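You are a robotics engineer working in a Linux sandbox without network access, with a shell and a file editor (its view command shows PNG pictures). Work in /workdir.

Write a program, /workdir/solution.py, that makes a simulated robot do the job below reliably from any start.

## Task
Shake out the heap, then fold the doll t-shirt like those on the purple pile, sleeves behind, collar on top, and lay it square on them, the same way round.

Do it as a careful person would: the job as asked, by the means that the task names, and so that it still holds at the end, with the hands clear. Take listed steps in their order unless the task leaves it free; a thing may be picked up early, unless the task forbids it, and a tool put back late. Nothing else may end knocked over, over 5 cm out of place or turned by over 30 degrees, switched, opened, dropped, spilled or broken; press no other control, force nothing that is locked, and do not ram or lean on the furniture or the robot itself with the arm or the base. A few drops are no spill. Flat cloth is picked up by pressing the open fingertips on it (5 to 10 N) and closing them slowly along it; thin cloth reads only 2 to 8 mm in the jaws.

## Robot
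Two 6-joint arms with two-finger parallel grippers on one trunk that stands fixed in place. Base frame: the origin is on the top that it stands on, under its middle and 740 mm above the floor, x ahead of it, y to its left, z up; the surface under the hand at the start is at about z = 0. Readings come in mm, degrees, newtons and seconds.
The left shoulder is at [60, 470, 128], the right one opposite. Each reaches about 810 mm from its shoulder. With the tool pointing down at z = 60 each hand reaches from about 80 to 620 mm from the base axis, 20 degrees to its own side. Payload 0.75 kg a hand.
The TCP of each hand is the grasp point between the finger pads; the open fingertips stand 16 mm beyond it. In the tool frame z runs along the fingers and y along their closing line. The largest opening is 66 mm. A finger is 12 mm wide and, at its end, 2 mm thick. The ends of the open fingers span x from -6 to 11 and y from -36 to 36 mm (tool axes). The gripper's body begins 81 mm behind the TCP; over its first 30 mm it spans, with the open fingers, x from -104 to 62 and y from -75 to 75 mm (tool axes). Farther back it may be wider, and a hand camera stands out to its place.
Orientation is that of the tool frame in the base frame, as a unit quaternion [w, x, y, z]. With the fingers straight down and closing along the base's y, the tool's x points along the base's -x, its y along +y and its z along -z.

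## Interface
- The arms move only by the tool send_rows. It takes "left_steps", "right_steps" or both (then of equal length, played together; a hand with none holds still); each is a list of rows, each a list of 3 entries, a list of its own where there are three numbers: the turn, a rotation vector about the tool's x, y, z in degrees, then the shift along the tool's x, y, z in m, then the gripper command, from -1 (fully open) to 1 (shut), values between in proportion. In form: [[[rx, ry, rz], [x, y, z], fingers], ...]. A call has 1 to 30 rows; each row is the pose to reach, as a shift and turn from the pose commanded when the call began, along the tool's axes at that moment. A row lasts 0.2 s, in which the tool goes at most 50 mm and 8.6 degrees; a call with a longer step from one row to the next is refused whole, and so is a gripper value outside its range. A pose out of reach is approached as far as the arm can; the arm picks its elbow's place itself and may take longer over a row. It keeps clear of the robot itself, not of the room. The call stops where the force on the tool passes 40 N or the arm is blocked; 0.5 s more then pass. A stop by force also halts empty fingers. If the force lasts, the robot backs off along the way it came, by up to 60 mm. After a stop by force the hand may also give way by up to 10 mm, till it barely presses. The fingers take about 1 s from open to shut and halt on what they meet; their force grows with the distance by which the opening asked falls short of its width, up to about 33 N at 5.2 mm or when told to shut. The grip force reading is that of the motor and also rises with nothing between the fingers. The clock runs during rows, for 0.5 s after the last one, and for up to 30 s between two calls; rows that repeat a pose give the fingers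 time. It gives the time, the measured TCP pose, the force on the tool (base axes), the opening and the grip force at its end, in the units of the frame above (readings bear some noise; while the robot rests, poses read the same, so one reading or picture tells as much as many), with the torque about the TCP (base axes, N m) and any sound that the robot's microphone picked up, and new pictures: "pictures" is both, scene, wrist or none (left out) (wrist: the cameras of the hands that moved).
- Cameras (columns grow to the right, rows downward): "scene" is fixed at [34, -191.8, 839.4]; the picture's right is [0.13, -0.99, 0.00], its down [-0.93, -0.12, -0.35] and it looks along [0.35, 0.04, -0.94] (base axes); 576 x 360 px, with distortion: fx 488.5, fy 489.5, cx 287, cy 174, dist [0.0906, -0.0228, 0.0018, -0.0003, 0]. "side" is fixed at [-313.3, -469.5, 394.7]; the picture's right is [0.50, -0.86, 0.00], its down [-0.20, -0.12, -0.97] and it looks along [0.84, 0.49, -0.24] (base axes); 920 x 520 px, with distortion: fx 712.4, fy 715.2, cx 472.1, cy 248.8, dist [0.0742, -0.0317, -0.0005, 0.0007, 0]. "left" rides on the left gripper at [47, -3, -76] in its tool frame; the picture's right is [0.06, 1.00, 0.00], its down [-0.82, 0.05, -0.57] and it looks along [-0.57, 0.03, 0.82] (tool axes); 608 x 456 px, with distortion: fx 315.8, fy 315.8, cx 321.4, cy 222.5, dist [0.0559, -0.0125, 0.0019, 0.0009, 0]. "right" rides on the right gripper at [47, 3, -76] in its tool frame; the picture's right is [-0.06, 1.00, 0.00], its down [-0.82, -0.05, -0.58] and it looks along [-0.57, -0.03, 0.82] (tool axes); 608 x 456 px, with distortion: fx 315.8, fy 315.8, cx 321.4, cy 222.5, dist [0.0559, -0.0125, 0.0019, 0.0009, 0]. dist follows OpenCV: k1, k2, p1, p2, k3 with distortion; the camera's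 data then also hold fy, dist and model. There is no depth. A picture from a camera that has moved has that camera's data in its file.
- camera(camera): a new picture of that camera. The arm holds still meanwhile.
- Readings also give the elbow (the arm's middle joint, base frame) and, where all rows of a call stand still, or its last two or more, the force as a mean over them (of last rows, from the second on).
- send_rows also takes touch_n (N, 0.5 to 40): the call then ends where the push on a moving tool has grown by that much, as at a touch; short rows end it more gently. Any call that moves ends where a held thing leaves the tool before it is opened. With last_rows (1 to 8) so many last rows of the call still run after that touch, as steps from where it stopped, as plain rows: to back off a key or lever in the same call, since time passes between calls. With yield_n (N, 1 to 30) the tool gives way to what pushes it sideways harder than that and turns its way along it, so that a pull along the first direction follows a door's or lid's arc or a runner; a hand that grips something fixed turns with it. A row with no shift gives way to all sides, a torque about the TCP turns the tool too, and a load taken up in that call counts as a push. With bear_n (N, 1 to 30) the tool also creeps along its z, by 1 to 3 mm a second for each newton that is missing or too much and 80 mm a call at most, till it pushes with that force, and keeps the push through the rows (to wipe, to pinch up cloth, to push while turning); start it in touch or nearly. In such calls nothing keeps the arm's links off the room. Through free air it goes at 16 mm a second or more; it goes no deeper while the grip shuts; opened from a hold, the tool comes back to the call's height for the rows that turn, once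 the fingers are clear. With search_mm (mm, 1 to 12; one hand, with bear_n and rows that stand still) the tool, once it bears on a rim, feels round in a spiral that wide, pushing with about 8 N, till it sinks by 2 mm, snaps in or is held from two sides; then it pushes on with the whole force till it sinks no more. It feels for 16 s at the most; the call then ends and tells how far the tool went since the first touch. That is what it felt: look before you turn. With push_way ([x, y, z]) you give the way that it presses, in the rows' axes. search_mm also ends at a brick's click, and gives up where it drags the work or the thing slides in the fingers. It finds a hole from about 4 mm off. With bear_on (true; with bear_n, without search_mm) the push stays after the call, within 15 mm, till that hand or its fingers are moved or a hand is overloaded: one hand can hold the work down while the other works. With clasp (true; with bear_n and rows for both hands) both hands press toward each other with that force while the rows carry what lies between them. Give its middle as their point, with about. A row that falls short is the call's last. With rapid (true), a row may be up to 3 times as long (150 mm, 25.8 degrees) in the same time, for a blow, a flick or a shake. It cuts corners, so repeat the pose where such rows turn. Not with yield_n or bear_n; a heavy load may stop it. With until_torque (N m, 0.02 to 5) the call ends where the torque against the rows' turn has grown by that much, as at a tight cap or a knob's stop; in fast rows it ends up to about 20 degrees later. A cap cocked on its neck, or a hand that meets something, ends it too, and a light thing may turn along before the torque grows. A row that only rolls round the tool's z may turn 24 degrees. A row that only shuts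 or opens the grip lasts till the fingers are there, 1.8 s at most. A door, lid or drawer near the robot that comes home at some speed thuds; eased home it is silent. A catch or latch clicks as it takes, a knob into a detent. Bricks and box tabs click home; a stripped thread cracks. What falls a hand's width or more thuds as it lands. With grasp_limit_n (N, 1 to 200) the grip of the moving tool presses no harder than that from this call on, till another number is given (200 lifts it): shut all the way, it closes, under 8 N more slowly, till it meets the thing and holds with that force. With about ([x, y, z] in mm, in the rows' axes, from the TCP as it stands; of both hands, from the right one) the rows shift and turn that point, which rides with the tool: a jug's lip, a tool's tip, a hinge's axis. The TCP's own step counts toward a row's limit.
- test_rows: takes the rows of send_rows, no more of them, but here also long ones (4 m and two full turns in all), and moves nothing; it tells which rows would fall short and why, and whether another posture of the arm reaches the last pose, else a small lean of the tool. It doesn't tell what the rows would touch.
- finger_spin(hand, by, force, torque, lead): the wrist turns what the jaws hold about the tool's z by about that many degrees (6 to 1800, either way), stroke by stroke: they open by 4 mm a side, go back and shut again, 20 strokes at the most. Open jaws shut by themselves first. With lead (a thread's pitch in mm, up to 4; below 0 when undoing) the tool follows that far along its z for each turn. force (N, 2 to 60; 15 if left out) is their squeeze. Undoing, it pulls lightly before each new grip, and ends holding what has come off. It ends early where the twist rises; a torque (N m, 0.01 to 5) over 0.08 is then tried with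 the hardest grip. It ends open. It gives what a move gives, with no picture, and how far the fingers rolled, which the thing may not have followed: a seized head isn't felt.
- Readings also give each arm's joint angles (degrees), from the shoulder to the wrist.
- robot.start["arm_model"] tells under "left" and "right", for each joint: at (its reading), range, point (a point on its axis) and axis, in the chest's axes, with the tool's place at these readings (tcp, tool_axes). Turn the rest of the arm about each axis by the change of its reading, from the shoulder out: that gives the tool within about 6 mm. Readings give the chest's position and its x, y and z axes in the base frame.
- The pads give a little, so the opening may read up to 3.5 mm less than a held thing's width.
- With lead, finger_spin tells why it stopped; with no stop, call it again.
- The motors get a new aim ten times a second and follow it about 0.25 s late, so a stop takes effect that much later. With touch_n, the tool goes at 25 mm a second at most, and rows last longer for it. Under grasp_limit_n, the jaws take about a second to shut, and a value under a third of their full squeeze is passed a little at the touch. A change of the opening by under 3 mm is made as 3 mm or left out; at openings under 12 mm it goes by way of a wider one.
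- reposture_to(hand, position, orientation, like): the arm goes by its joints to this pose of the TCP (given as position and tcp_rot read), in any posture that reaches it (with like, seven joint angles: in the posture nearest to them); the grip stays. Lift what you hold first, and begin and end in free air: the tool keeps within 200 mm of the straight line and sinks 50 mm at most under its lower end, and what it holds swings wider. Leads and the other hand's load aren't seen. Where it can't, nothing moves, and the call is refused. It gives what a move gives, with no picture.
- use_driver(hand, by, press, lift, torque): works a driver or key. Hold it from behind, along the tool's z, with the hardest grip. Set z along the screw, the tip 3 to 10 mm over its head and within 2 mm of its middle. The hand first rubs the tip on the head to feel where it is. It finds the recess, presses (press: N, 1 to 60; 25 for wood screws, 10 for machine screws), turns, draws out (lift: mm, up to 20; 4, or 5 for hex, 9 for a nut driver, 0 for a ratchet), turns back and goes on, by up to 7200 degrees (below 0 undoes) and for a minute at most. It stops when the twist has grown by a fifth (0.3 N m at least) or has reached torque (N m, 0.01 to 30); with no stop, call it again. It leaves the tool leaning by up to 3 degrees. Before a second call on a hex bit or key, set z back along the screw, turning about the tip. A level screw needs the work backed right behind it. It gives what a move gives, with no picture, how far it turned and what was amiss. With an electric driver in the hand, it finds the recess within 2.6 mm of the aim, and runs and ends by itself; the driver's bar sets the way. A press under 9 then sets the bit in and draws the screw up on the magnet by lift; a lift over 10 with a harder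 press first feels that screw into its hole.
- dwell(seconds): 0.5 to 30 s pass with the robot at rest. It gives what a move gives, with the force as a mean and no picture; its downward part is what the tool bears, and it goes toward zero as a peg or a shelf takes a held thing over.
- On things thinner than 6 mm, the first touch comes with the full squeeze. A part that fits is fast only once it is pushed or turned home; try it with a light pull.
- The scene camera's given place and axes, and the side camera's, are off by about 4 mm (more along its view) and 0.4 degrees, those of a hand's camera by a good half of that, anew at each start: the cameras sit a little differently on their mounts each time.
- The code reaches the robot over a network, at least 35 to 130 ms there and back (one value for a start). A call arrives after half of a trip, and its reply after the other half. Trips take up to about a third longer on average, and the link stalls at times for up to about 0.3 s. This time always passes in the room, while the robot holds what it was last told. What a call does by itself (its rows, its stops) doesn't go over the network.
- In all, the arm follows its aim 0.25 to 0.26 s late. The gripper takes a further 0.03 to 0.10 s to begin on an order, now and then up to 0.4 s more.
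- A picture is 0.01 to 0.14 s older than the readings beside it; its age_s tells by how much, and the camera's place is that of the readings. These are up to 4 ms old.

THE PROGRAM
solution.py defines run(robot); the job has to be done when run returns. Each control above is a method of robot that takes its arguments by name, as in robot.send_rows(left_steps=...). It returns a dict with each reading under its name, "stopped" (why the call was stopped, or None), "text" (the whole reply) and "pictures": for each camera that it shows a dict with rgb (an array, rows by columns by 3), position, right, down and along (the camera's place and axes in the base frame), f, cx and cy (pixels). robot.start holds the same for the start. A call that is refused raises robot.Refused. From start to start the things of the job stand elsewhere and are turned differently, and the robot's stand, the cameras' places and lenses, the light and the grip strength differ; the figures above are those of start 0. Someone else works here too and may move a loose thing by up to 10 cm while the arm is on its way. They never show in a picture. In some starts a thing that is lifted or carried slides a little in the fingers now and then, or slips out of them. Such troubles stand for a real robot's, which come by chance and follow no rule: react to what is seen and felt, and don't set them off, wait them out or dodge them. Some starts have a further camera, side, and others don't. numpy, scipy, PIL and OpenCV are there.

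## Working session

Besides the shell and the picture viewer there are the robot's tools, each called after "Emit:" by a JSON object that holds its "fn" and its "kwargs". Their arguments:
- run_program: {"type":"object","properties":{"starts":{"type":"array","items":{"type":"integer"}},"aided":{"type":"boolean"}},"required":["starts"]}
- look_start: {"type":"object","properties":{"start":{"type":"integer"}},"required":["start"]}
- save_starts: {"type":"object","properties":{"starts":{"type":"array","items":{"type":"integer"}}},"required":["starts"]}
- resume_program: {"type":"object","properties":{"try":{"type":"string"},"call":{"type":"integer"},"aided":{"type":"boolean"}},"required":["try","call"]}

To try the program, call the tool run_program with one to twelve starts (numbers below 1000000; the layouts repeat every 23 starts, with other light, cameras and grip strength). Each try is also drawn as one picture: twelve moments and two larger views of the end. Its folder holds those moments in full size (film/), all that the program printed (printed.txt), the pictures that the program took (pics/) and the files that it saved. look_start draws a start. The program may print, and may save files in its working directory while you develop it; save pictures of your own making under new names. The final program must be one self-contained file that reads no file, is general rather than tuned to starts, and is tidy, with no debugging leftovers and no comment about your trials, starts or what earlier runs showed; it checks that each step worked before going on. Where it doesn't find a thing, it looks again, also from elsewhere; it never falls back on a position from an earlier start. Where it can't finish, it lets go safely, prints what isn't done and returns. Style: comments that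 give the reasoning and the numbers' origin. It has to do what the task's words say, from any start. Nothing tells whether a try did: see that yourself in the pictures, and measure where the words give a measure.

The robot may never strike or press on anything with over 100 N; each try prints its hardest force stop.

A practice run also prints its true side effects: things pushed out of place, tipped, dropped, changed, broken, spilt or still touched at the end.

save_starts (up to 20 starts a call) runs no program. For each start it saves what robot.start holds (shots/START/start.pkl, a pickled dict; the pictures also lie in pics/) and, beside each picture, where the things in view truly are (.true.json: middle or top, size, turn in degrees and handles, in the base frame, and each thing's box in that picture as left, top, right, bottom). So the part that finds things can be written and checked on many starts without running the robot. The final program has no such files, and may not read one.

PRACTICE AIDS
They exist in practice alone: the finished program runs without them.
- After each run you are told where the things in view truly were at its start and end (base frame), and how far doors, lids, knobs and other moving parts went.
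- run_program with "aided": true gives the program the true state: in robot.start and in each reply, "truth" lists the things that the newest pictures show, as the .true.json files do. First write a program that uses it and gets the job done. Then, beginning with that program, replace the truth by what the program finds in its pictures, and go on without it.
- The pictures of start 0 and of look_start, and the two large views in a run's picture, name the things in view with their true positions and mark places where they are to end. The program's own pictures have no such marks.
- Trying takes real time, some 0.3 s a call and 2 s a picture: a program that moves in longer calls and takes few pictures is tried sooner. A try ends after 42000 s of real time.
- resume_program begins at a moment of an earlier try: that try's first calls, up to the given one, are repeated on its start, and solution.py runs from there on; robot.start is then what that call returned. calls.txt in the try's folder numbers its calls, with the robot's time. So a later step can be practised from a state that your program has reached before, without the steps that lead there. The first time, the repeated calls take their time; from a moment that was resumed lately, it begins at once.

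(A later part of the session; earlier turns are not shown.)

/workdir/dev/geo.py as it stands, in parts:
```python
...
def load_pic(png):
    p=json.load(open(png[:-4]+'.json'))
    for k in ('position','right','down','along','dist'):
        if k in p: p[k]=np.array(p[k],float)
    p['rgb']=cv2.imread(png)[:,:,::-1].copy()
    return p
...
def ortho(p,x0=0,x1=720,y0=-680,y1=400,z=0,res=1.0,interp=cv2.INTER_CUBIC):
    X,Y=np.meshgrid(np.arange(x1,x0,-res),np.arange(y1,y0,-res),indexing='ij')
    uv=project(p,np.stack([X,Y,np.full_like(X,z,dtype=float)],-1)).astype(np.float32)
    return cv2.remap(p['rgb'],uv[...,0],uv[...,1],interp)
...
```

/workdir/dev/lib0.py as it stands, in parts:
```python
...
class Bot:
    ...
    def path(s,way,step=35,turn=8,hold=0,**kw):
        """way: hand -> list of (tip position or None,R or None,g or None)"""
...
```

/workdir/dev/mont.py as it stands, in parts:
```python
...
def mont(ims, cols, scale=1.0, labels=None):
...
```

```bash
cd /workdir; cat dev/job.py dev/x7.py dev/dbg.py dev/build.sh
```

```text
# ---------------------------------------------------------------- pinching and letting go
Grasp = namedtuple('Grasp', 'pose sweep cost')
PARK = {'left': Pose(np.array([300.0, 390.0, 190.0]), -20.0, UPRIGHT, 44.0),
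        'right': Pose(np.array([380.0, -480.0, 190.0]), 0.0, UPRIGHT, 44.0)}


def grasp_options(hand, depth, end, closing, slack, width, need, inward=None, yaw=None):
    centres = end + np.stack(np.meshgrid(*[np.arange(-40.0, 41.0, 2.0)] * 2), -1).reshape(-1, 2)
    options = []
    for off in np.arange(-slack, slack + 1.0, 10.0):
        along, across = unit(closing + off), unit(closing + off + 90.0)
        line = np.linspace(-width / 2, width / 2, 12)[:, None] * along
        cost = np.linalg.norm(centres - end, axis=1) + 0.15 * abs(off) * (slack < 80)
        for side in (-11.0, 0.0, 11.0):
            under = sample(depth, centres[:, None] + line + side * across)
            cost += 2.0 * np.maximum(0.0, need - (under > 0).mean(1) * width) + 0.15 * under.max(1) * (slack >= 80)
        centre = centres[cost.argmin()]
        sweep = 4.0 * along if inward is None else width / 2 * along * np.sign(along @ inward)
        for turn in (90.0, -90.0):
            twist = wrap(closing + off + turn - radial(hand, centre))
            facing = radial(hand, centre) + twist
            if abs(twist) > 148 or (yaw is not None and abs(wrap(facing - yaw)) > 90):
                continue
            for tilt in np.arange(-20.0, 46.0, 5.0):
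                pose = Pose(at(centre, 0.0), facing, tilt * unit(facing), width)
                if (all(strain(hand, pose.shifted(STILL, z)) == 0 for z in (3.0, 35.0)) and room(hand, pose) > 15
                        and abs(wrist_angles(hand, pose)[2]) < 155):
                    options.append(Grasp(pose, sweep, cost.min() + 0.03 * abs(twist) + 0.004 * (tilt - 5.0) ** 2))
    return sorted(options, key=lambda grasp: grasp.cost)


def choose(options):
    if not all(options.values()):
        raise Halt('the shirt lies out of reach')
    if len(options) == 1:
        return {hand: found[0] for hand, found in options.items()}
    pairs = sorted(((a, b) for a in options['left'] for b in options['right']), key=lambda p: p[0].cost + p[1].cost)
    for left, right in pairs[:3000]:
        if clearance(left.pose, right.pose) > 40:
            return {'left': left, 'right': right}
    raise Halt('the hands have no room side by side')


def park(arms):
    arms.move({hand: [pose.but(tip=at(pose.tip, max(pose.tip[2], 80.0))), PARK[hand]] for hand, pose in arms.pose.items()}, step=48)


def take(arms, mask, grasps, height=0.0):
    def above(pose):
        return [pose.shifted(STILL, 95.0), pose.shifted(STILL, 35.0 + height)]
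    for h, g in grasps.items(): log(' grasp', h, g.pose.tip[:2], g.pose.yaw, g.pose.lean, g.cost)
    if not arms.move({hand: above(grasp.pose) for hand, grasp in grasps.items()}):
        raise Halt('blocked on the way to the shirt')
    offsets, aims = {}, {}
    for hand, grasp in grasps.items():
        offsets[hand], match = hand_offset(arms.picture(hand), mask, grasp.pose.tip)
        log(' offset', hand, offsets[hand], match * 100)
        aims[hand] = grasp.pose.shifted(offsets[hand] - 3.0 * unit(radial(hand, grasp.pose.tip)) - 0.12 * grasp.pose.lean)
    for attempt in range(3):
        arms.move({hand: [aim.shifted(STILL, 10.0 + height)] for hand, aim in aims.items()})
        arms.pinch({hand: grasps[hand].sweep for hand in aims}); rep(arms, 'pinch', aims)
        middle = GRID[mask].mean(0)
        aims = {hand: aim.shifted(6.0 * unit(heading(middle - aim.tip[:2]))).but(width=aim.width + 6.0)
                for hand, aim in aims.items() if arms.width(hand) < 0.9}
        if not aims:
            return offsets
        arms.move({hand: [arms.pose[hand].but(width=aim.width).shifted(STILL, 30.0), aim.shifted(STILL, 30.0)] for hand, aim in aims.items()})
    raise Halt('the fingers closed empty')


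def carry(arms, ways, **options):
    if not arms.move(ways, **options) or min(arms.width(hand) for hand in ways) < 0.5:
        rep(arms, 'LOST')
        raise Halt('the shirt slipped')


def let_go(arms, ways, width=28.0, wipe=22.0):
    opened = {hand: arms.pose[hand].but(width=width) for hand in ways}
    arms.move({hand: [opened[hand], opened[hand].shifted(wipe * way, 2.0), opened[hand].shifted((wipe + 12.0) * way, 40.0)]
               for hand, way in ways.items()}, step=16)


def look(arms, near, height=3.0):
    park(arms)
    view = View(arms.picture('scene'), height); log('LOOK', brief(arms))
    return view, min(patches(view), key=lambda patch: np.linalg.norm(GRID[patch].mean(0) - near))


# ---------------------------------------------------------------- shaking out
def abreast(centre, z, half, turn=0.0, yaws=(-90.0, 90.0), leans=(24.0, 24.0)):
    out = unit(90.0 + turn)
    return {hand: Pose(at(np.array(centre) + side * half * out, z), yaw + turn, -side * inward * out, 0.0)
            for hand, side, yaw, inward in zip(HANDS, (1, -1), yaws, leans)}


def together(*stations):
    return {hand: [station[hand] for station in stations] for hand in stations[0]}


def shake(arms):
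    high = {hand: eased(hand, pose.shifted(STILL, 40.0)) for hand, pose in arms.pose.items()}
    carry(arms, {hand: [high[hand]] for hand in HANDS})
    carry(arms, {hand: [pose.shifted(STILL, z) for z in (-100.0, -100.0, 0.0, 0.0) * 2 + (-40.0,)] for hand, pose in high.items()},
          step=140, rapid=True, rest=2)


def edge_at(shirt, mask, across, end):
    edge = shirt.local(outline(mask))
    band = edge[np.abs(edge[:, 1] - across) < 5]
    if not len(band):
        raise Halt('no edge')
    return band[np.argmax(end * band[:, 0])]


def slip_off(arms, backs, width=30.0):
    ways = {}
    for hand, back in backs.items():
        pose = arms.pose[hand]
        upper = pose.axes[:, 1] * np.sign(pose.axes[2, 1])
        opened = pose.but(tip=pose.tip + 0.4 * width * abs(upper[2]) * upper, width=width)
        ways[hand] = [opened, opened.shifted(24.0 * back, 14.0), opened.shifted(26.0 * back, 50.0)]
    arms.move(ways, step=12)



def open_by_ends(arms, mask):
    edge = outline(mask)
    spans = np.linalg.norm(edge[:, None] - edge, axis=-1)
    ends = sorted(edge[list(np.unravel_index(spans.argmax(), spans.shape))], key=lambda p: -p[1])
    depth = depth_map(mask)
    take(arms, mask, choose({hand: grasp_options(hand, depth, end, 0.0, 90.0, 42.0, 38.0, yaw=radial(hand, end)) for hand, end in zip(HANDS, ends)}))
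    left, right = (arms.pose[hand] for hand in HANDS)
    top = abreast((320, -45), 380, 172)
    carry(arms, {'right': [right.shifted(STILL, 70.0), abreast((360, -45), 250, 125)['right'], abreast((330, -45), 380, 125)['right'], top['right']],
                 'left': [left.shifted(STILL, 22.0), abreast((330, -45), 25, 70)['left'], abreast((330, -45), 115, 75)['left'], top['left']]})
    shake(arms); rep(arms, 'shaken')
    carry(arms, together(*[abreast((x, -45), z, half) for x, z, half in ((245, 300, 172), (250, 230, 172), (455, 100, 172), (352, 12, 176))]))
    let_go(arms, {'left': unit(90.0), 'right': unit(-90.0)}, wipe=5.0)


def smooth(arms, mask, shirt):
    length = -edge_at(shirt, mask, 0.0, -1)[0]; log('length', length)
    slack = 325.0 - length
    poses = {'right': Pose(at(shirt.place([-17.0, 0.0]), 0.0), shirt.angle, UPRIGHT, 62.0),
             'left': Pose(at(shirt.place([25.0 - length, 0.0]), 0.0), shirt.angle - 90.0, np.array([0.0, -12.0]), 24.0)}
    arms.move({hand: [pose.shifted(STILL, 95.0), pose.shifted(STILL, 35.0)] for hand, pose in poses.items()})
    offset, match = hand_offset(arms.picture('right'), mask, poses['right'].tip); log(' offset', offset, match * 100)
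    arms.move({'right': [poses['right'].shifted(offset, 10.0)], 'left': [poses['left'].shifted(STILL, 10.0)]})
    parts = [0.0] * 5 + list(np.linspace(0.0, 1.0, 9)[1:]) + [1.0]
    arms.play({hand: [eased(hand, arms.pose[hand].shifted(part * share * slack * shirt.ahead)) for part in parts]
               for hand, share in (('right', 0.5), ('left', -0.5))}, bear_n=5.0); rep(arms, 'smoothed')


def lay_by_shoulders(arms, mask, shirt, goal, out=120.0):
    depth = depth_map(mask)
    take(arms, mask, choose({hand: grasp_options(hand, depth, shirt.place(edge_at(shirt, mask, side * out, 1)), shirt.angle + side * 10.0, 20.0, 40.0, 32.0, -shirt.ahead, shirt.angle - 90.0)
                             for hand, side in zip(HANDS, (1, -1))}))
    half = np.linalg.norm(arms.pose['left'].tip[:2] - arms.pose['right'].tip[:2]) / 2 + 4.0
    yaws, turn = (-80.0, -95.0), goal.angle + 180.0
    carry(arms, together({hand: pose.shifted(STILL, 70.0) for hand, pose in arms.pose.items()},
                         abreast((370, -45), 250, half, 0.0, yaws), abreast((330, -45), 380, half, 0.0, yaws)))
    shake(arms); rep(arms, 'shaken')
    hang = 338.0 - 0.4 * (half - 20.0) - 28.0
    way = [abreast((325, -45 + 90 * part), 375 - 30 * part, half, part * turn, yaws, (20.0, 10.0)) for part in (0.33, 0.67)]
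    way += [abreast(goal.place([v, 0]), z, half, turn, yaws, leans) for v, z, leans in
            ((-310, hang + 45, (10.0, 0.0)), (-310, hang - 5, (10.0, 0.0)), (hang - 338 + 2, 14, (10.0, 0.0)))]
    carry(arms, together(*way)); rep(arms, 'laid')
    let_go(arms, {hand: goal.ahead for hand in HANDS}, 36.0, 8.0)


def fold_side(arms, mask, shirt, side):
    edge, depth, inward = shirt.local(outline(mask)), depth_map(mask), -side * shirt.left
    upper = edge[edge[:, 0] > -190]
    sleeve, corner = upper[np.argmax(side * upper[:, 1])], edge[np.argmax(side * edge[:, 1] - edge[:, 0])]
    log('sleeve', sleeve, 'corner', corner)
    offsets = take(arms, mask, choose({
        'right': grasp_options('right', depth, shirt.place(sleeve), shirt.angle + 90, 10.0, 42.0, 34.0, inward, 90.0),
        'left': grasp_options('left', depth, shirt.place(corner + [6, 0]), shirt.angle + 90, 0.0, 40.0, 32.0, inward, -90.0)}))
    ways = {}
    for hand, line in (('right', 79.0), ('left', 70.0)):
        v, u = shirt.local(arms.measured(hand).tip[:2] - offsets[hand]); log(' from', hand, v, u)
        r = side * u - line
        pose = arms.pose[hand]
        ways[hand] = [pose.but(tip=at(shirt.place([v, side * (line + du)]) + offsets[hand], z), lean=pose.lean - roll * inward)
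                      for du, z, roll in ((0.85 * r, 0.5 * r + 8, 5), (0.35 * r, 0.9 * r + 14, 20), (-0.3 * r - 8, 0.9 * r + 22, 40), (-r, 45, 50), (20 - r, 26, 48))]
    carry(arms, ways, step=25); rep(arms, 'swung')
    wipe_off(arms, {hand: inward for hand in HANDS})


def wipe_off(arms, onward, width=46.0):
    ways = {}
    for hand, way in onward.items():
        pose = arms.pose[hand]
        upper = pose.axes[:, 1] * np.sign(pose.axes[2, 1])
        opened = pose.but(tip=pose.tip + 0.55 * width * abs(upper[2]) * upper, width=width)
        ways[hand] = [opened, opened.shifted(35 * way, 8), opened.shifted(45 * way, 45)]
    arms.move(ways, step=12)


def fold_in_half(arms, mask, shirt):
    edge, depth = shirt.local(outline(mask)), depth_map(mask)
    hem = np.median(edge[edge[:, 0] < edge[:, 0].min() + 15][:, 0]); log('strip', edge.min(0), edge.max(0), hem)
    options = {}
    for hand, side in zip(HANDS, (-1, 1)):
        options[hand] = grasp_options(hand, depth, shirt.place(edge_at(shirt, mask, side * 74.0, 1)), shirt.angle + side * 15.0, 20.0, 44.0, 34.0, -shirt.ahead, shirt.angle + 90.0)
    offsets = take(arms, mask, choose(options), 8.0)
    ways = {}
    for hand in HANDS:
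        pose = arms.pose[hand]
        v, u = shirt.local(arms.measured(hand).tip[:2] - offsets[hand]); log(' from', hand, v, u)
        end = hem - 12.0 + (edge[:, 0].max() - v)
        line, r = (v + end) / 2, (v - end) / 2
        skew = wrap(pose.yaw - shirt.angle - 90.0)
        last = {'left': 30.0 * shirt.ahead + 15.0 * shirt.left, 'right': -10.0 * shirt.ahead - 10.0 * shirt.left}[hand]
        ways[hand] = [Pose(at(shirt.place([line + dv * r, 1.04 * u]) + offsets[hand], z), pose.yaw - 2 * part * skew, pose.lean + part * (last - pose.lean), 0.0)
                      for dv, z, part in ((0.9, 45, 0.0), (0.5, 0.85 * r, 0.2), (-0.05, 1.1 * r, 0.5), (-0.6, 0.85 * r, 0.8), (-0.95, 60, 1.0), (-1.0, 32, 1.0))]
    carry(arms, {hand: way[:3] for hand, way in ways.items()}, step=25); snap(arms)
    carry(arms, {hand: way[3:] for hand, way in ways.items()}, step=25); rep(arms, 'halved'); snap(arms)
    wipe_off(arms, {hand: -shirt.ahead for hand in HANDS}, 40.0)


def snap(arms):
    if 'side' in arms.robot.start['pictures']: arms.picture('side')


def slide_pile(arms, pile, goal, top, force):
    def on(f, z): return eased('right', Pose(at(f.origin, z), f.angle, UPRIGHT, 66.0))
    count = int(max(np.linalg.norm(goal.origin - pile.origin) / 16.0, abs(wrap(goal.angle - pile.angle)) / 4.0)) + 1
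    arms.move({'right': [on(pile, top + 90.0), on(pile, top + 10.0)]})
    arms.play({'right': [on(pile, top + 10.0)] * 7}, bear_n=force); rep(arms, 'pressed', ['right']); z = arms.pose['right'].tip[2]
    arms.play({'right': [on(pile.toward(goal, part), z) for part in list(np.arange(1, count + 1) / count) + [1.0]]}, bear_n=force); rep(arms, 'slid', ['right'])
    arms.move({'right': [on(goal, top + 80.0)]})


def piles(arms):
    T=arms.reading.get('truth',[]); T=T.get('things',T) if isinstance(T,dict) else T
    log('PILES',[(t['centre'],t['yaw']+90) for t in T if 'folded' in t['name']])


def drag_onto(arms, mask, packet, size, pile):
    depth = depth_map(mask)
    offsets = take(arms, mask, choose({hand: grasp_options(hand, depth, packet.place(edge_at(packet, mask, side * (size[1] / 2 - 24.0), -1)), packet.angle, 10.0, 54.0, 36.0, packet.ahead, packet.angle - 90.0)
                                       for hand, side in zip(HANDS, (1, -1))}), 22.0)
    start = dict(arms.pose)
    grips = {hand: packet.local(arms.measured(hand).tip[:2] - offsets[hand]) * [1.0, 1.05] for hand in HANDS}; log(' grips', grips)

    def station(part, z):
        turn = part * wrap(pile.angle - packet.angle)
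        chord = pile.origin - packet.origin
        frame = packet.toward(pile, part)
        turning = np.array([unit(turn), unit(turn + 90.0)])
        return {hand: Pose(at(frame.place(grips[hand]) + offsets[hand], z), pose.yaw + turn, pose.lean @ turning, 0.0) for hand, pose in start.items()}
    carry(arms, together(station(0.03, 50), station(0.1, 82), station(0.5, 82)), step=20); rep(arms, 'half'); snap(arms)
    carry(arms, together(station(0.88, 78), station(1.0, 62)), step=20, rest=1); rep(arms, 'dragged'); snap(arms); arms.picture('scene')
    slip_off(arms, {hand: -0.3 * pile.ahead for hand in HANDS}, 44.0)


def run(robot):
    arms = Arms(robot); n = layout(arms); log('layout', n)
    spread = (Frame((295.0, -220.0), -108.0), Frame((300.0, -228.0), -102.0))[n % 2]
    home = Frame(PILES[n][:2], PILES[n][2])
    try:
        view, mask = look(arms, truth(arms)['centre'][:2])
        open_by_ends(arms, mask)
        for step in (smooth, lambda *a: lay_by_shoulders(*a, spread)):
            view, mask = look(arms, (340, -45))
            shirt, misfit = fit_shirt(view, mask, YOKE, np.arange(-30.0, 31.0, 6.0)); log('yoke', shirt.origin, shirt.angle, misfit)
            if misfit > 5: raise Halt('no yoke')
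            step(arms, mask, shirt)
        view, mask = look(arms, (315, -70))
        shirt, misfit = fit_shirt(view, mask, BODY); log('body', shirt.origin, shirt.angle, misfit)
        if misfit > 6: raise Halt('not flat')
        for side in (1, -1):
            fold_side(arms, mask, shirt, side)
            view, mask = look(arms, (315, -70), 8.0)
        fold_in_half(arms, mask, shirt)
        view, mask = look(arms, (330, 20), 12.0)
        packet, size = fit_box(mask, shirt.angle + 180.0); log('packet', packet.origin, packet.angle, size)
        stage = Frame(packet.place([-222.0, 0.0]) - 18.0 * packet.left * 0, packet.angle - 22.0)
        slide_pile(arms, home, stage, 40.0, 14.0)
        view, patch = look(arms, stage.origin, 33.0); piles(arms)
        pile, misfit = fit_pile(view, patch); log('pile', stage.origin, stage.angle, pile.origin, pile.angle, misfit)
        drag_onto(arms, mask, packet, size, pile)
        view, mask = look(arms, stage.origin, 50.0); piles(arms); snap(arms)
        final, size = fit_box(mask, pile.angle); log('final', pile.local(final.origin), wrap(final.angle - pile.angle), size)
        slide_pile(arms, pile, home, 65.0, 12.0)
        arms.move({'right': [Pose(np.array([420.0, -150.0, 200.0]), 45.0, UPRIGHT, 44.0)]}); arms.picture('scene'); log(brief(arms)); piles(arms)
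    except Halt as why:
        print('halt', why); log('HALT', why)

np.set_printoptions(precision=1,suppress=True,linewidth=220)
_LOG=open('log.txt','w')
def log(*a):
    print(*[round(float(x),1) if isinstance(x,(float,np.floating)) else x for x in a],file=_LOG,flush=True)
def truth(A,name='purple'):
    T=A.reading.get('truth')
    if not T: return None
    if isinstance(T,dict): T=T.get('things',T)
    T=[t for t in T if name in t['name']]
    return max(T,key=lambda t:t['centre'][2]) if T else None
def brief(A):
    t=truth(A)
    return '' if t is None else f"oc={np.array(t['own_corners']).astype(int).tolist()} neck={np.array(t['neck']).astype(int).tolist()} open={t['lies_open']} top={t['top_z']}"
def rep(A,tag,hands=HANDS):
    s=f"{tag} t={A.reading['time']:.1f}"
    for h in hands:
        p=A.measured(h).tip; s+=f" | {h[0]} {p.round().astype(int)} e={(p-A.pose[h].tip).round().astype(int)} w={A.width(h)} j={np.round(A.reading[h+'_joint angles'][4:]).astype(int)}{wrist_angles(h,A.pose[h])[:3].round().astype(int)}"
    log(s)
PILES=[(313,-485,22),(398,-467,-22),(263,-432,6),(301,-444,8),(339,-481,-14),(325,-430,-2),(392,-432,-15),(437,-415,38),(375,-488,-17),(410,-411,29),(377,-479,-22),(390,-464,-21),(347,-470,11),(430,-455,25),(405,-473,-30),(336,-401,6),(386,-427,-27),(312,-421,-8),(418,-426,10),(444,-480,28),(371,-375,-20),(393,-377,-19),(307,-406,24)]
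def layout(A):
    t=truth(A,'folded')
    return int(np.argmin([np.hypot(p[0]-t['centre'][0],p[1]-t['centre'][1]) for p in PILES]))
def note(reply):
    for l in reply['text'].split('\n'):
        if l.strip() and not l.startswith(('time','left_','right_','chest','pictures','left joints','right joints','stops so')): log('   TEXT',l[:200])
def audit(A,rows):
    n=len(next(iter(rows.values())))
    P=[{h:rows[h][k] if h in rows else A.pose[h] for h in HANDS} for k in range(n)]
    c=[clearance(p['left'],p['right']) for p in P]; k=int(np.argmin(c))
    if c[k]<20: log('   NEAR',c[k],P[k]['left'].tip,P[k]['right'].tip)
    for h in rows:
        for name,f,lim in (('STRAIN',lambda p:strain(h,p),1),('ROOM',lambda p:-room(h,p),-15),('ROLL',lambda p:abs(wrist_angles(h,p)[2]),155)):
            p=max(rows[h],key=f)
            if f(p)>lim: log('   '+name,h,f(p),p.tip,p.yaw,p.lean)
cd /workdir; cat dev/core.py dev/dbg.py dev/job.py dev/$1.py > solution.py; python3 -c "import ast;ast.parse(open(\"solution.py\").read())"
```

```bash
cd /workdir; cat dev/show.py dev/sheet.py; ls runs/025_start0 runs/025_start0/pics; cat runs/025_start0/calls.txt | cut -c1-110 | head -80; cat dev/x3.py | sed -n 1,110p
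```

```text
"""show.py run-prefix starts(comma or all) first count [res cols box]: rectified scene pictures of each try"""
import sys,glob,re,os
sys.path.insert(0,'/workdir/dev')
from geo import *; from mont import mont
pre=sys.argv[1]; st=sys.argv[2]; first=int(sys.argv[3]); n=int(sys.argv[4]); res=float(sys.argv[5]) if len(sys.argv)>5 else 2.0
cols=int(sys.argv[6]) if len(sys.argv)>6 else n
box=eval(sys.argv[7]) if len(sys.argv)>7 else (70,550,-300,180)
ims=[];lab=[]
for d in sorted(glob.glob(f'/workdir/runs/{pre}*'),key=lambda d:(d.split('/')[-1][:3],int(d.split('start')[-1]))):
    if st!='all' and d.split('start')[-1] not in st.split(','): continue
    fs=sorted(glob.glob(d+'/pics/*_scene.png'))[1:][first:][:n]
    for k in range(n):
        if k<len(fs):
            im=ortho(load_pic(fs[k]),*box,3,res)[:,:,::-1]; im=(255*(im/255.)**.7).astype(np.uint8)
            ims.append(im); lab.append(d.split('start')[-1]+':'+fs[k].split('/')[-1][:3])
        elif fs: ims.append(np.zeros((4,4,3),np.uint8)); lab.append('')
cv2.imwrite('/workdir/view/a.png',mont(ims,cols,1,lab))
"""sheet.py run nscene nside [res box crop]: last rectified scene pictures and last side pictures of a try"""
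import sys,glob
sys.path.insert(0,'/workdir/dev')
from geo import *; from mont import mont
d=f'/workdir/runs/{sys.argv[1]}/pics/'; a,b=int(sys.argv[2]),int(sys.argv[3])
res=float(sys.argv[4]) if len(sys.argv)>4 else 1.2
box=eval(sys.argv[5]) if len(sys.argv)>5 else (130,530,-310,130)
crop=eval(sys.argv[6]) if len(sys.argv)>6 else (20,560,30,520)
fs=sorted(glob.glob(d+'*scene.png'))[-a:] if a else []; gs=sorted(glob.glob(d+'*side.png'))[-b:] if b else []
ims=[ortho(load_pic(f),*box,3,res)[:,:,::-1] for f in fs]
w=int((box[3]-box[2])/res)
ims+=[cv2.resize(cv2.imread(f)[crop[2]:crop[3],crop[0]:crop[1]],(w,w*(crop[3]-crop[2])//(crop[1]-crop[0])),interpolation=cv2.INTER_AREA) for f in gs]
ims=[(255*(im/255.)**.7).astype(np.uint8) for im in ims]
cv2.imwrite('/workdir/view/a.png',mont(ims,4,1,[f[f.rindex('/')+1:][:3] for f in fs+gs]))
runs/025_start0:
calls.txt
film
film.png
log.txt
pics
printed.txt
solution.py

runs/025_start0/pics:
000_left.json
000_left.png
000_right.json
000_right.png
000_scene.json
000_scene.png
000_side.json
000_side.png
002_scene.json
002_scene.png
004_left.json
004_left.png
005_right.json
005_right.png
020_scene.json
020_scene.png
022_right.json
022_right.png
027_scene.json
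027_scene.png
029_left.json
029_left.png
030_right.json
030_right.png
043_scene.json
043_scene.png
045_left.json
045_left.png
046_right.json
046_right.png
055_scene.json
055_scene.png
057_left.json
057_left.png
058_right.json
058_right.png
066_scene.json
066_scene.png
1 2.7 s send_rows
2 2.8 s camera
3 6.6 s send_rows
4 6.7 s camera
5 6.9 s camera
6 7.8 s send_rows
7 10.8 s send_rows
8 17.2 s send_rows
9 22.7 s send_rows
10 23.8 s send_rows
11 27.1 s send_rows
12 30.8 s send_rows
13 33.3 s send_rows
14 36.7 s send_rows
15 36.9 s camera
16 40.3 s send_rows
17 40.4 s camera
18 41.3 s send_rows
19 44.8 s send_rows
20 48.0 s send_rows
21 48.2 s camera
22 52.5 s send_rows
23 52.6 s camera
24 52.8 s camera
25 53.7 s send_rows
26 57.2 s send_rows
27 60.2 s send_rows
28 61.3 s send_rows
29 64.6 s send_rows
30 70.3 s send_rows
31 72.9 s send_rows
32 76.4 s send_rows
33 76.5 s camera
34 80.3 s send_rows
35 80.4 s camera
36 80.6 s camera
37 81.7 s send_rows
38 85.2 s send_rows
39 88.7 s send_rows
40 91.4 s send_rows
41 94.7 s send_rows
42 94.8 s camera
43 98.2 s send_rows
44 98.3 s camera
45 98.5 s camera
46 99.5 s send_rows
47 103.0 s send_rows
48 106.5 s send_rows
49 109.2 s send_rows
50 112.7 s send_rows
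51 112.8 s camera
SPREAD = Frame((315.0, 100.0), 90.0)
BENCH = np.array([505.0, -50.0])


def open_by_ends(arms, mask, cross):
    edge = outline(mask)
    spans = np.linalg.norm(edge[:, None] - edge, axis=-1)
    ends = sorted(edge[list(np.unravel_index(spans.argmax(), spans.shape))], key=lambda p: -p[1])
    depth = depth_map(mask)
    take(arms, mask, choose({hand: grasp_options(hand, depth, end, 0.0, 90.0, 42.0, 38.0, yaw=radial(hand, end)) for hand, end in zip(HANDS, ends)}))
    left, right = (arms.pose[hand] for hand in HANDS)
    top = abreast((320, -45), 380, 172)
    carry(arms, {'right': [right.shifted(STILL, 70.0), abreast((360, -45), 250, 125)['right'], abreast((330, -45), 380, 125)['right'], top['right']],
                 'left': [left.shifted(STILL, 22.0), abreast((330, -45), 25, 70)['left'], abreast((330, -45), 115, 75)['left'], top['left']]})
    shake(arms); rep(arms, 'shaken'); log(brief(arms))
    goal = SPREAD if cross else Frame((470.0, -45.0), 0.0)
    leans = (-8.0, 0.0) if cross else (24.0, 24.0)
    way = [abreast((315, -70), 340, 172, turn, leans=(12.0, 12.0)) for turn in (30.0, 60.0)] if cross else []
    way += [abreast(goal.place([v, 0]), z, half, goal.angle, leans=leans) for v, z, half in ((-220, 300, 172), (-210, 230, 172), (5, 100, 172), (-105, 12, 176))]
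    carry(arms, together(*way))
    let_go(arms, {'left': goal.left, 'right': -goal.left}, wipe=5.0)
    return goal


def edge_at(shirt, mask, across, end):
    edge = shirt.local(outline(mask))
    band = edge[np.abs(edge[:, 1] - across) < 5]
    if not len(band):
        raise Halt('no edge')
    return band[np.argmax(end * band[:, 0])]


def pull_hem(arms, mask, shirt):
    depth = depth_map(mask)
    ends = {hand: edge_at(shirt, mask, side * 85.0, -1) for hand, side in zip(HANDS, (1, -1))}; log('hem', ends)
    take(arms, mask, choose({hand: grasp_options(hand, depth, shirt.place(end), shirt.angle, 20.0, 40.0, 34.0, shirt.ahead, shirt.angle - 90.0) for hand, end in ends.items()}))
    carry(arms, {hand: [arms.pose[hand].shifted(-10.0 * shirt.ahead, 28.0),
                        arms.pose[hand].shifted(-(ends[hand][0] + (368.0 if shirt.angle > 45 else 335.0)) * shirt.ahead, 24.0)] for hand in HANDS}, step=25)
    let_go(arms, {hand: -shirt.ahead for hand in HANDS}, 36.0, 6.0)


def lay_by_shoulders(arms, mask, shirt, out=120.0):
    depth = depth_map(mask)
    take(arms, mask, choose({hand: grasp_options(hand, depth, shirt.place(edge_at(shirt, mask, side * out, 1)), shirt.angle + side * 10.0, 20.0, 40.0, 32.0, -shirt.ahead, shirt.angle - 90.0)
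                             for hand, side in zip(HANDS, (1, -1))}))
    half = np.linalg.norm(arms.pose['left'].tip[:2] - arms.pose['right'].tip[:2]) / 2 + 4.0
    yaws = (-80.0, -95.0)
    carry(arms, together({hand: pose.shifted(STILL, 70.0) for hand, pose in arms.pose.items()},
                         abreast((350, -45), 250, half, 0.0, yaws), abreast((320, -45), 380, half, 0.0, yaws)))
    shake(arms); rep(arms, 'shaken'); log(brief(arms))
    hang = 338.0 - 0.4 * (half - 20.0) - 28.0
    way = [abreast((315, -45 - turn), 375 - 0.4 * turn, half, turn, yaws, (20.0, 10.0)) for turn in (30.0, 60.0)]
    way += [abreast(SPREAD.place([v, 0]), z, half, 90.0, yaws, leans) for v, z, leans in
            ((-325, hang + 45, (10.0, 0.0)), (-325, hang - 5, (10.0, 0.0)), (hang - 338 + 2, 14, (22.0, -20.0)))]
    carry(arms, together(*way)); rep(arms, 'laid')
    let_go(arms, {hand: SPREAD.ahead for hand in HANDS}, 36.0, 8.0)


def tuck(arms, mask, shirt, side, top):
    depth, out = depth_map(mask), side * shirt.left
    spots = {'left': (-42.0, 86.0), 'right': (-320.0, 80.0)}
    offsets = take(arms, mask, choose({hand: grasp_options(hand, depth, shirt.place([v, side * u]), shirt.angle + 90, 0.0, 40.0, 36.0, None, yaw)
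                                       for (hand, (v, u)), yaw in zip(spots.items(), (-90.0, 90.0))}))
    ways = {}
    for hand, apart in zip(HANDS, (3.0, -3.0)):
        pose = arms.pose[hand]
        v, u = shirt.local(arms.measured(hand).tip[:2] - offsets[hand]); log(' from', hand, v, u)
        ways[hand] = [pose.but(tip=at(shirt.place([v + apart, u + side * du]) + offsets[hand], z), lean=pose.lean - roll * out)
                      for du, z, roll in ((-30, 40, 0), (-0.9 * top, 0.85 * top, 10), (-top - 10, top, 25), (-0.85 * top, 0.85 * top, 30), (-52, 55, 40), (-24, 24, 45), (-16, 16, 45))]
    carry(arms, {hand: way[:3] for hand, way in ways.items()}, step=25)
    if 'side' in arms.robot.start['pictures']: arms.picture('side')
    carry(arms, {hand: way[3:] for hand, way in ways.items()}, step=20); rep(arms, 'tucked')
    slip_off(arms, {hand: out for hand in HANDS})


def slip_off(arms, backs, width=30.0):
    ways = {}
    for hand, back in backs.items():
        pose = arms.pose[hand]
        upper = pose.axes[:, 1] * np.sign(pose.axes[2, 1])
        opened = pose.but(tip=pose.tip + 0.4 * width * abs(upper[2]) * upper, width=width)
        ways[hand] = [opened, opened.shifted(24.0 * back, 14.0), opened.shifted(26.0 * back, 50.0)]
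    arms.move(ways, step=12)


def piles(arms):
    T=arms.reading['truth']; T=T.get('things',T) if isinstance(T,dict) else T
    T=sorted([t for t in T if 'folded' in t['name']],key=lambda t:-t['centre'][2])
    log('PILES',[(t['centre'],t['yaw']+90) for t in T])
    return Frame(T[0]['centre'][:2],T[0]['yaw']+90)


def fetch(arms, pile, angle):
    goal = Frame(BENCH, angle)
    corner = Frame((BENCH[0] + 10, min(-390.0, pile.origin[1] + 50)), 0.0)
    frames = [pile.toward(corner, part) for part in np.linspace(0, 1, 9)] + [corner.toward(goal, part) for part in np.linspace(0, 1, 13)[1:]]
    def on(f, z): return Pose(at(f.place([-20.0, -20.0]), z), f.angle + 45.0, UPRIGHT, 66.0)
    arms.move({'right': [on(pile, 130), on(pile, 48)]})
    arms.play({'right': [eased('right', on(pile, 48))] * 6}, bear_n=8.0); z = arms.pose['right'].tip[2]
    arms.play({'right': [eased('right', on(f, z)) for f in frames[1:] + frames[-1:]]}, bear_n=8.0); rep(arms, 'slid', ['right'])
    arms.move({'right': [on(goal, 120)]})


def fold_onto(arms, mask, shirt, pile):
    edge, depth = shirt.local(outline(mask)), depth_map(mask)
    crease = edge[:, 0].max() - 186.0
    band = edge[np.abs(edge[:, 0] - crease) < 10][:, 1]; log('strip', edge.min(0), edge.max(0), band.min(), band.max())
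    spots = {'left': band.max() - 22.0, 'right': band.min() + 22.0}
    take(arms, mask, choose({hand: grasp_options(hand, depth, shirt.place([crease, u]), shirt.angle, 0.0, 44.0, 40.0, None, 0.0) for hand, u in spots.items()}))
    start = dict(arms.pose)
```

```bash
cd /workdir; python3 dev/show.py 025 0,1,2,12 1 3 1.6 6 "(60,600,-330,230)"; nproc; free -g | head -2
```

```text
2
               total        used        free      shared  buff/cache   available
Mem:               3           0           3           0           0           3
```

View /workdir/view/a.png

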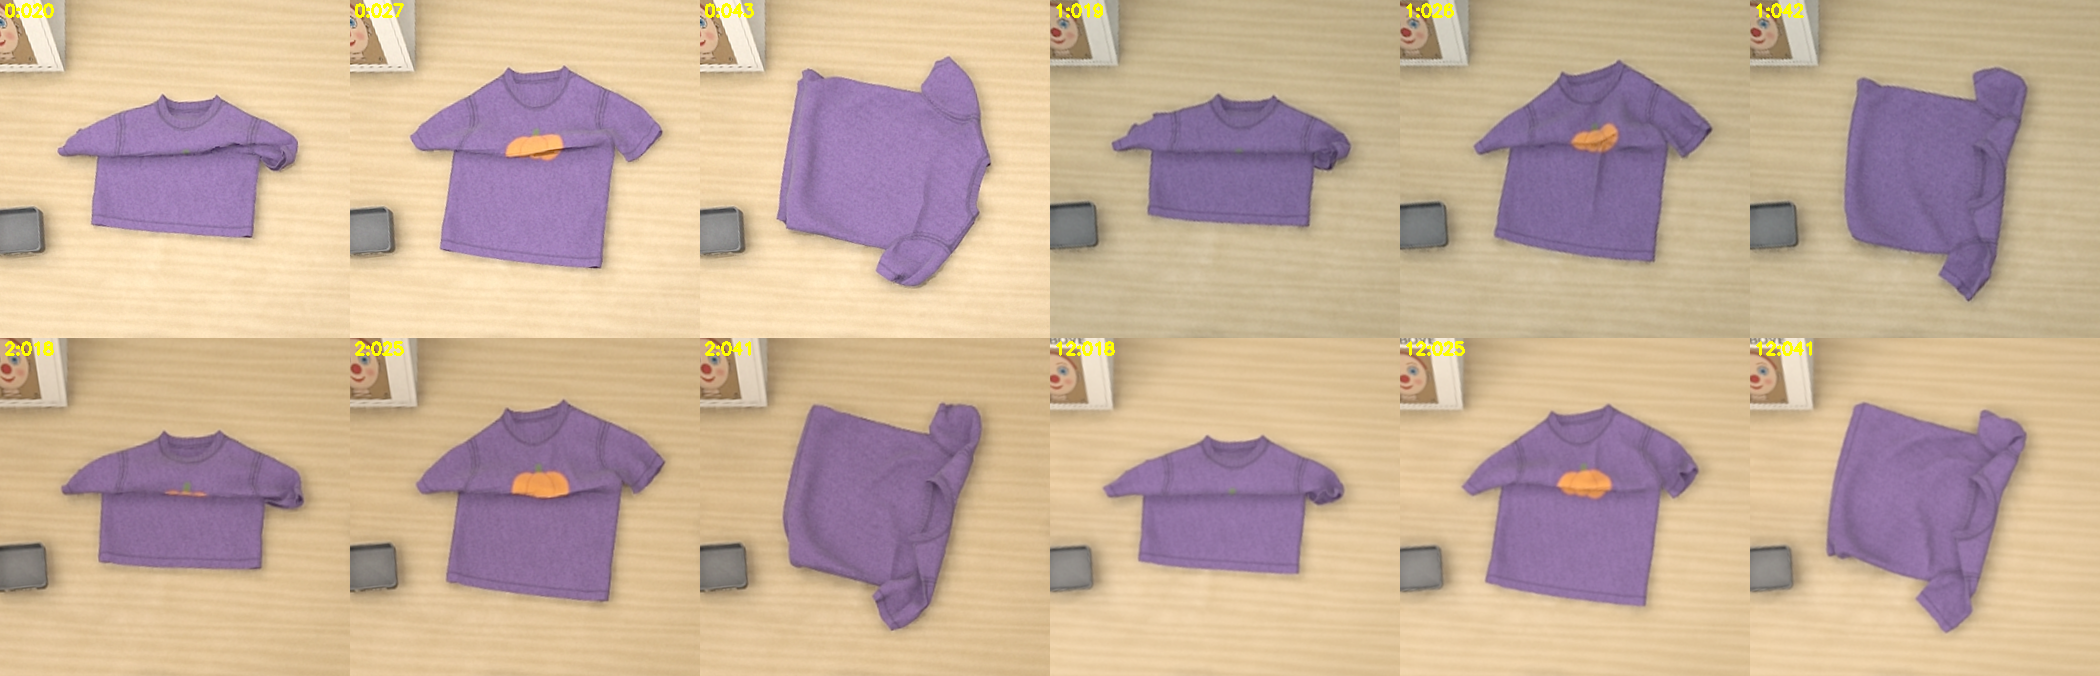

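```bash
cd /workdir; ls runs | tr '\n' ' '; grep -n "def lay_by_shoulders" -A22 dev/job_014.py | cut -c1-220; python3 - <<'E'
import sys,glob
sys.path.insert(0,'dev')
from geo import *; from mont import mont
ims=[];lab=[]
for d,idx in (('014_start10',[2,3]),('016_start10',[-2,-1]),('025_start0',[-2,-1]),('019_start0',[3,4,5,6])):
    fs=sorted(glob.glob(f'runs/{d}/pics/*_scene.png'))
    for k in idx:
        im=ortho(load_pic(fs[k]),80,540,-290,170,3,1.25)[:,:,::-1]; ims.append((255*(im/255.)**.7).astype(np.uint8)); lab.append(d+':'+fs[k].split('/')[-1][:3])
cv2.imwrite('view/a.png',mont(ims,5,1,lab))
E
```

```text
003_start16 004_start0 005_start0 006_start0 006_start10 006_start2 007_start0 008_start0 008_start1 008_start10 008_start2 008_start3 008_start4 009_start0 009_start1 009_start11 009_start2 009_start3 009_start4 009_start5 009_start7 010_start0 010_start1 010_start10 010_start19 010_start3 010_start4 010_start5 010_start6 011_start19 012_start19 013_start19 014_start0 014_start1 014_start10 014_start11 014_start2 014_start3 014_start4 014_start5 014_start6 014_start7 014_start8 014_start9 015_start10 016_start10 017_start10 018_start0 018_start1 018_start19 018_start2 018_start3 018_start8 019_start0 019_start1 019_start10 019_start11 019_start2 019_start3 019_start4 019_start5 020_start0 021_start0 022_start0 023_start0 024_start0 025_start0 025_start1 025_start10 025_start12 025_start2 025_start20 025_start3 025_start5 
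```

View /workdir/view/a.png

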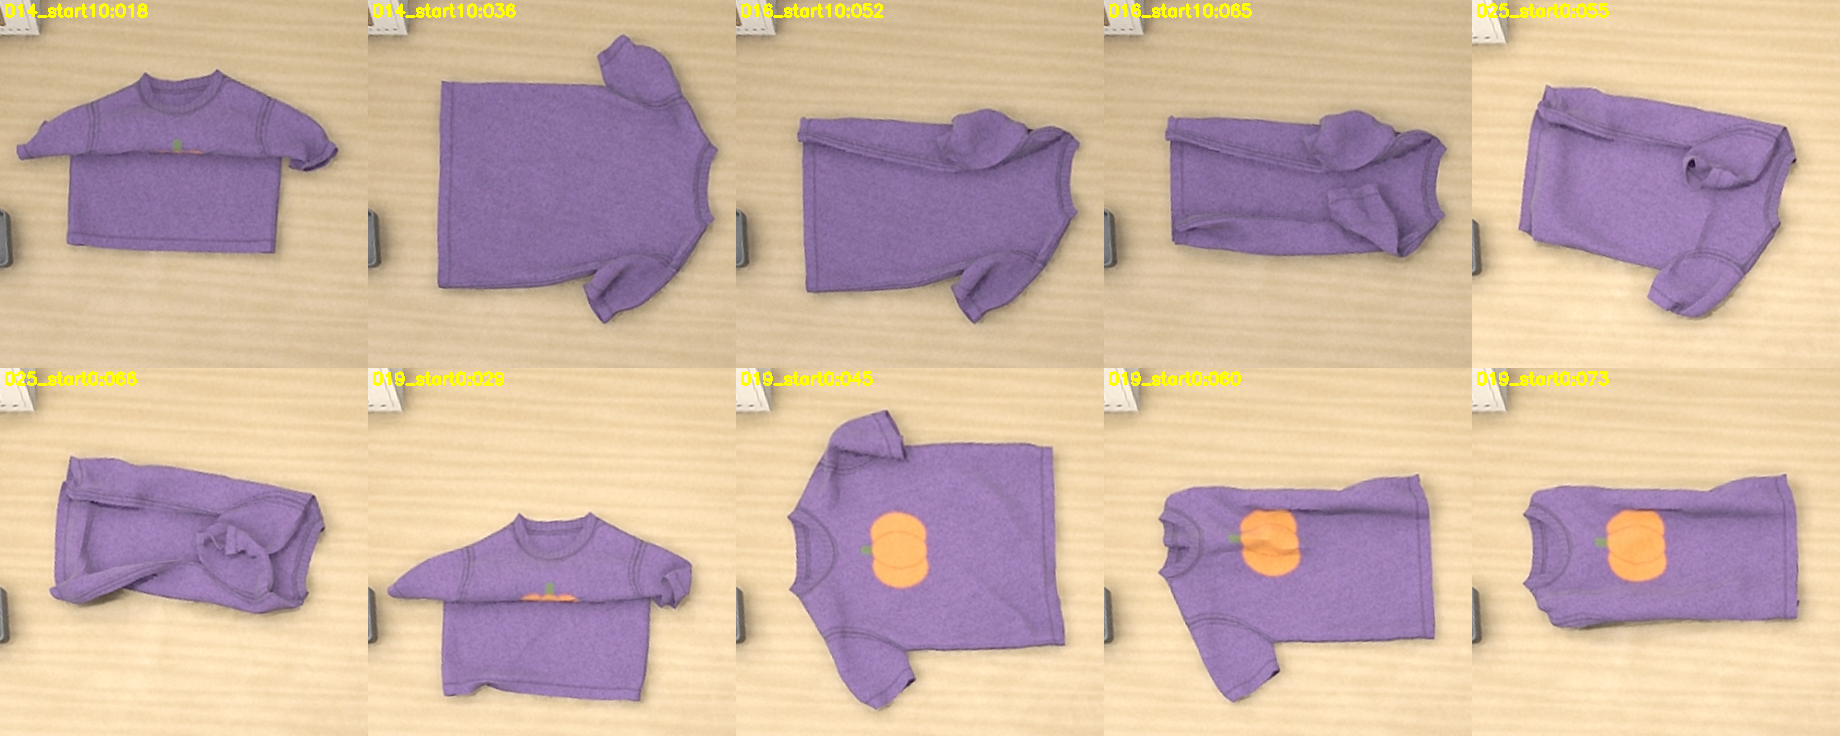

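```bash
cd /workdir; grep -n "shoulder" dev/job_014.py | cut -c1-200 | head -20; sed -n '/def .*shoulders/,/^def /p' runs/014_start10/solution.py | cut -c1-230; python3 dev/show.py 014 all 2 1 1.6 6 "(80,540,-290,170)"; grep -h "grasp\|pinch\|shaken" runs/014_start10/log.txt | cut -c1-200 | head -12
```

```text
 grasp left [294. -50.] -30.0 [13.  -7.5] 28.4
 grasp right [ 410. -198.] -0.0 [ 0. -0.] 30.0
pinch t=17.1 | l [293 -57   5] e=[ -1 -12   7] w=3.8 | r [ 413 -185    3] e=[3 7 7] w=4.0
shaken t=27.4 | l [323 125 368] e=[  3  -5 -12] w=3.8 | r [ 322 -213  372] e=[ 2  7 -8] w=4.0
 grasp left [398.  54.] -78.0 [ 1.  -4.9] 14.2
 grasp right [ 400. -170.] -98.0 [-0.7 -5. ] 19.4
pinch t=46.5 | l [393  44   5] e=[ -3 -10   7] w=3.2 | r [ 397 -161    5] e=[3 5 7] w=2.8
shaken t=53.7 | l [321  66 370] e=[  1  -3 -10] w=3.0 | r [ 319 -154  374] e=[-1  5 -6] w=2.6
 grasp left [424.  66.] -90.0 [  0. -15.] 14.3
 grasp right [ 472. -150.] 90.0 [-0. 20.] 24.5
pinch t=74.7 | l [405  63   3] e=[ 7 -6  7] w=4.0 | r [ 459 -131   10] e=[10  1  7] w=4.2
 grasp left [194.  70.] -90.0 [  0. -20.] 13.1
```

View /workdir/view/a.png

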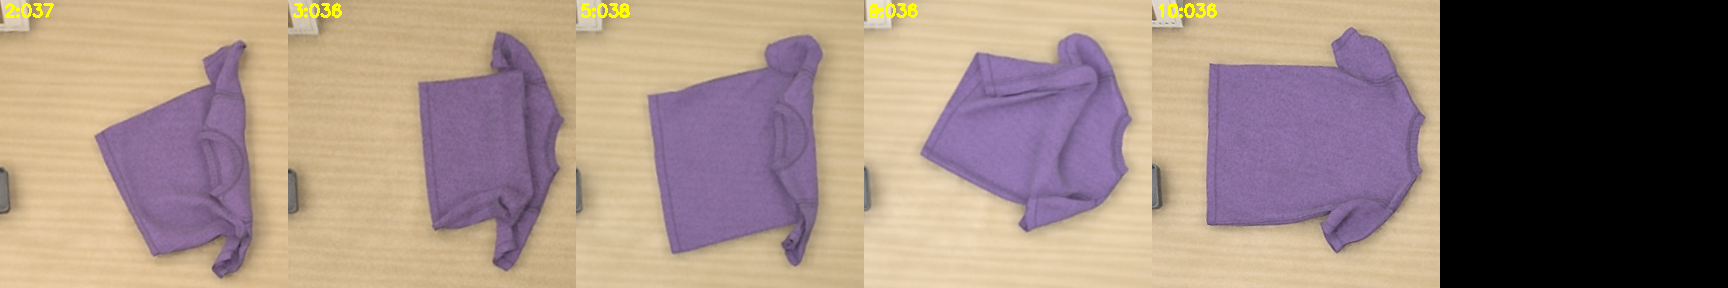

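```bash
cd /workdir; for r in 020 021 023 024; do echo $r $(ls runs/${r}_start0/pics | grep png | tr '\n' ' '); done; python3 - <<'E'
import sys,glob
sys.path.insert(0,'dev')
from geo import *; from mont import mont
ims=[];lab=[]
for d in ('021_start0','023_start0','024_start0'):
    fs=sorted(glob.glob(f'runs/{d}/pics/*_scene.png'))[-2:]; gs=sorted(glob.glob(f'runs/{d}/pics/*_side.png'))[-3:]
    for f in fs:
        im=ortho(load_pic(f),180,640,-290,170,20,1.25)[:,:,::-1]; ims.append((255*(im/255.)**.7).astype(np.uint8)); lab.append(d[:3]+':'+f.split('/')[-1][:3])
    for f in gs:
        im=cv2.imread(f)[100:520,120:540]; im=cv2.resize(im,(368,368),interpolation=cv2.INTER_AREA); ims.append((255*(im/255.)**.7).astype(np.uint8)); lab.append(d[:3]+':'+f.split('/')[-1][:3])
cv2.imwrite('view/a.png',mont(ims,5,1,lab))
E
python3 -c "
import json;t=json.load(open('shots/0/pics/000_scene.true.json'));t=t.get('things',t) if isinstance(t,dict) else t
for x in t:
    if 'purple' in x['name']: print(x)" | cut -c1-900; sed -n '/def tuck_hem/,/^def run/p' dev/x6.py | cut -c1-220; grep -n "^def " dev/x6.py
```

```text
020 083_scene.png 085_left.png 086_right.png 091_side.png 094_side.png 096_side.png 100_scene.png 101_side.png
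021 084_scene.png 086_left.png 087_right.png 092_side.png 094_side.png 097_side.png 099_side.png 102_scene.png 103_left.png 104_right.png 107_scene.png 108_side.png
023 084_scene.png 086_left.png 087_right.png 092_side.png 094_side.png 097_side.png 099_side.png 101_side.png 105_scene.png 106_side.png
024 084_scene.png 086_left.png 087_right.png 092_side.png 094_side.png 095_scene.png 101_scene.png 102_side.png
{'name': 'purple doll t-shirt', 'centre': [400.0, -124.0, 21.0], 'corners': [[324.0, -51.0, 10.0], [357.0, -231.0, 14.0], [522.0, -165.0, 4.0], [403.0, -42.0, 27.0]], 'top_z': 62.0, 'own_corners': [[365.0, -219.0, 2.0], [409.0, -189.0, 21.0], [513.0, -172.0, 3.0], [336.0, -48.0, 1.0]], 'lies_open': 0.26, 'neck': [491.0, -126.0, 8.0], 'box': [227, 89, 331, 193]}
5:def open_by_ends(arms, mask, cross):
25:def edge_at(shirt, mask, across, end):
33:def pull_hem(arms, mask, shirt):
42:def lay_by_shoulders(arms, mask, shirt, out=120.0):
59:def tuck(arms, mask, shirt, side, top):
76:def slip_off(arms, backs, width=30.0):
86:def piles(arms):
93:def fetch(arms, pile, angle):
104:def trim(arms, **options):
109:def fold_onto(arms, mask, shirt, pile):
138:def run(robot):
```

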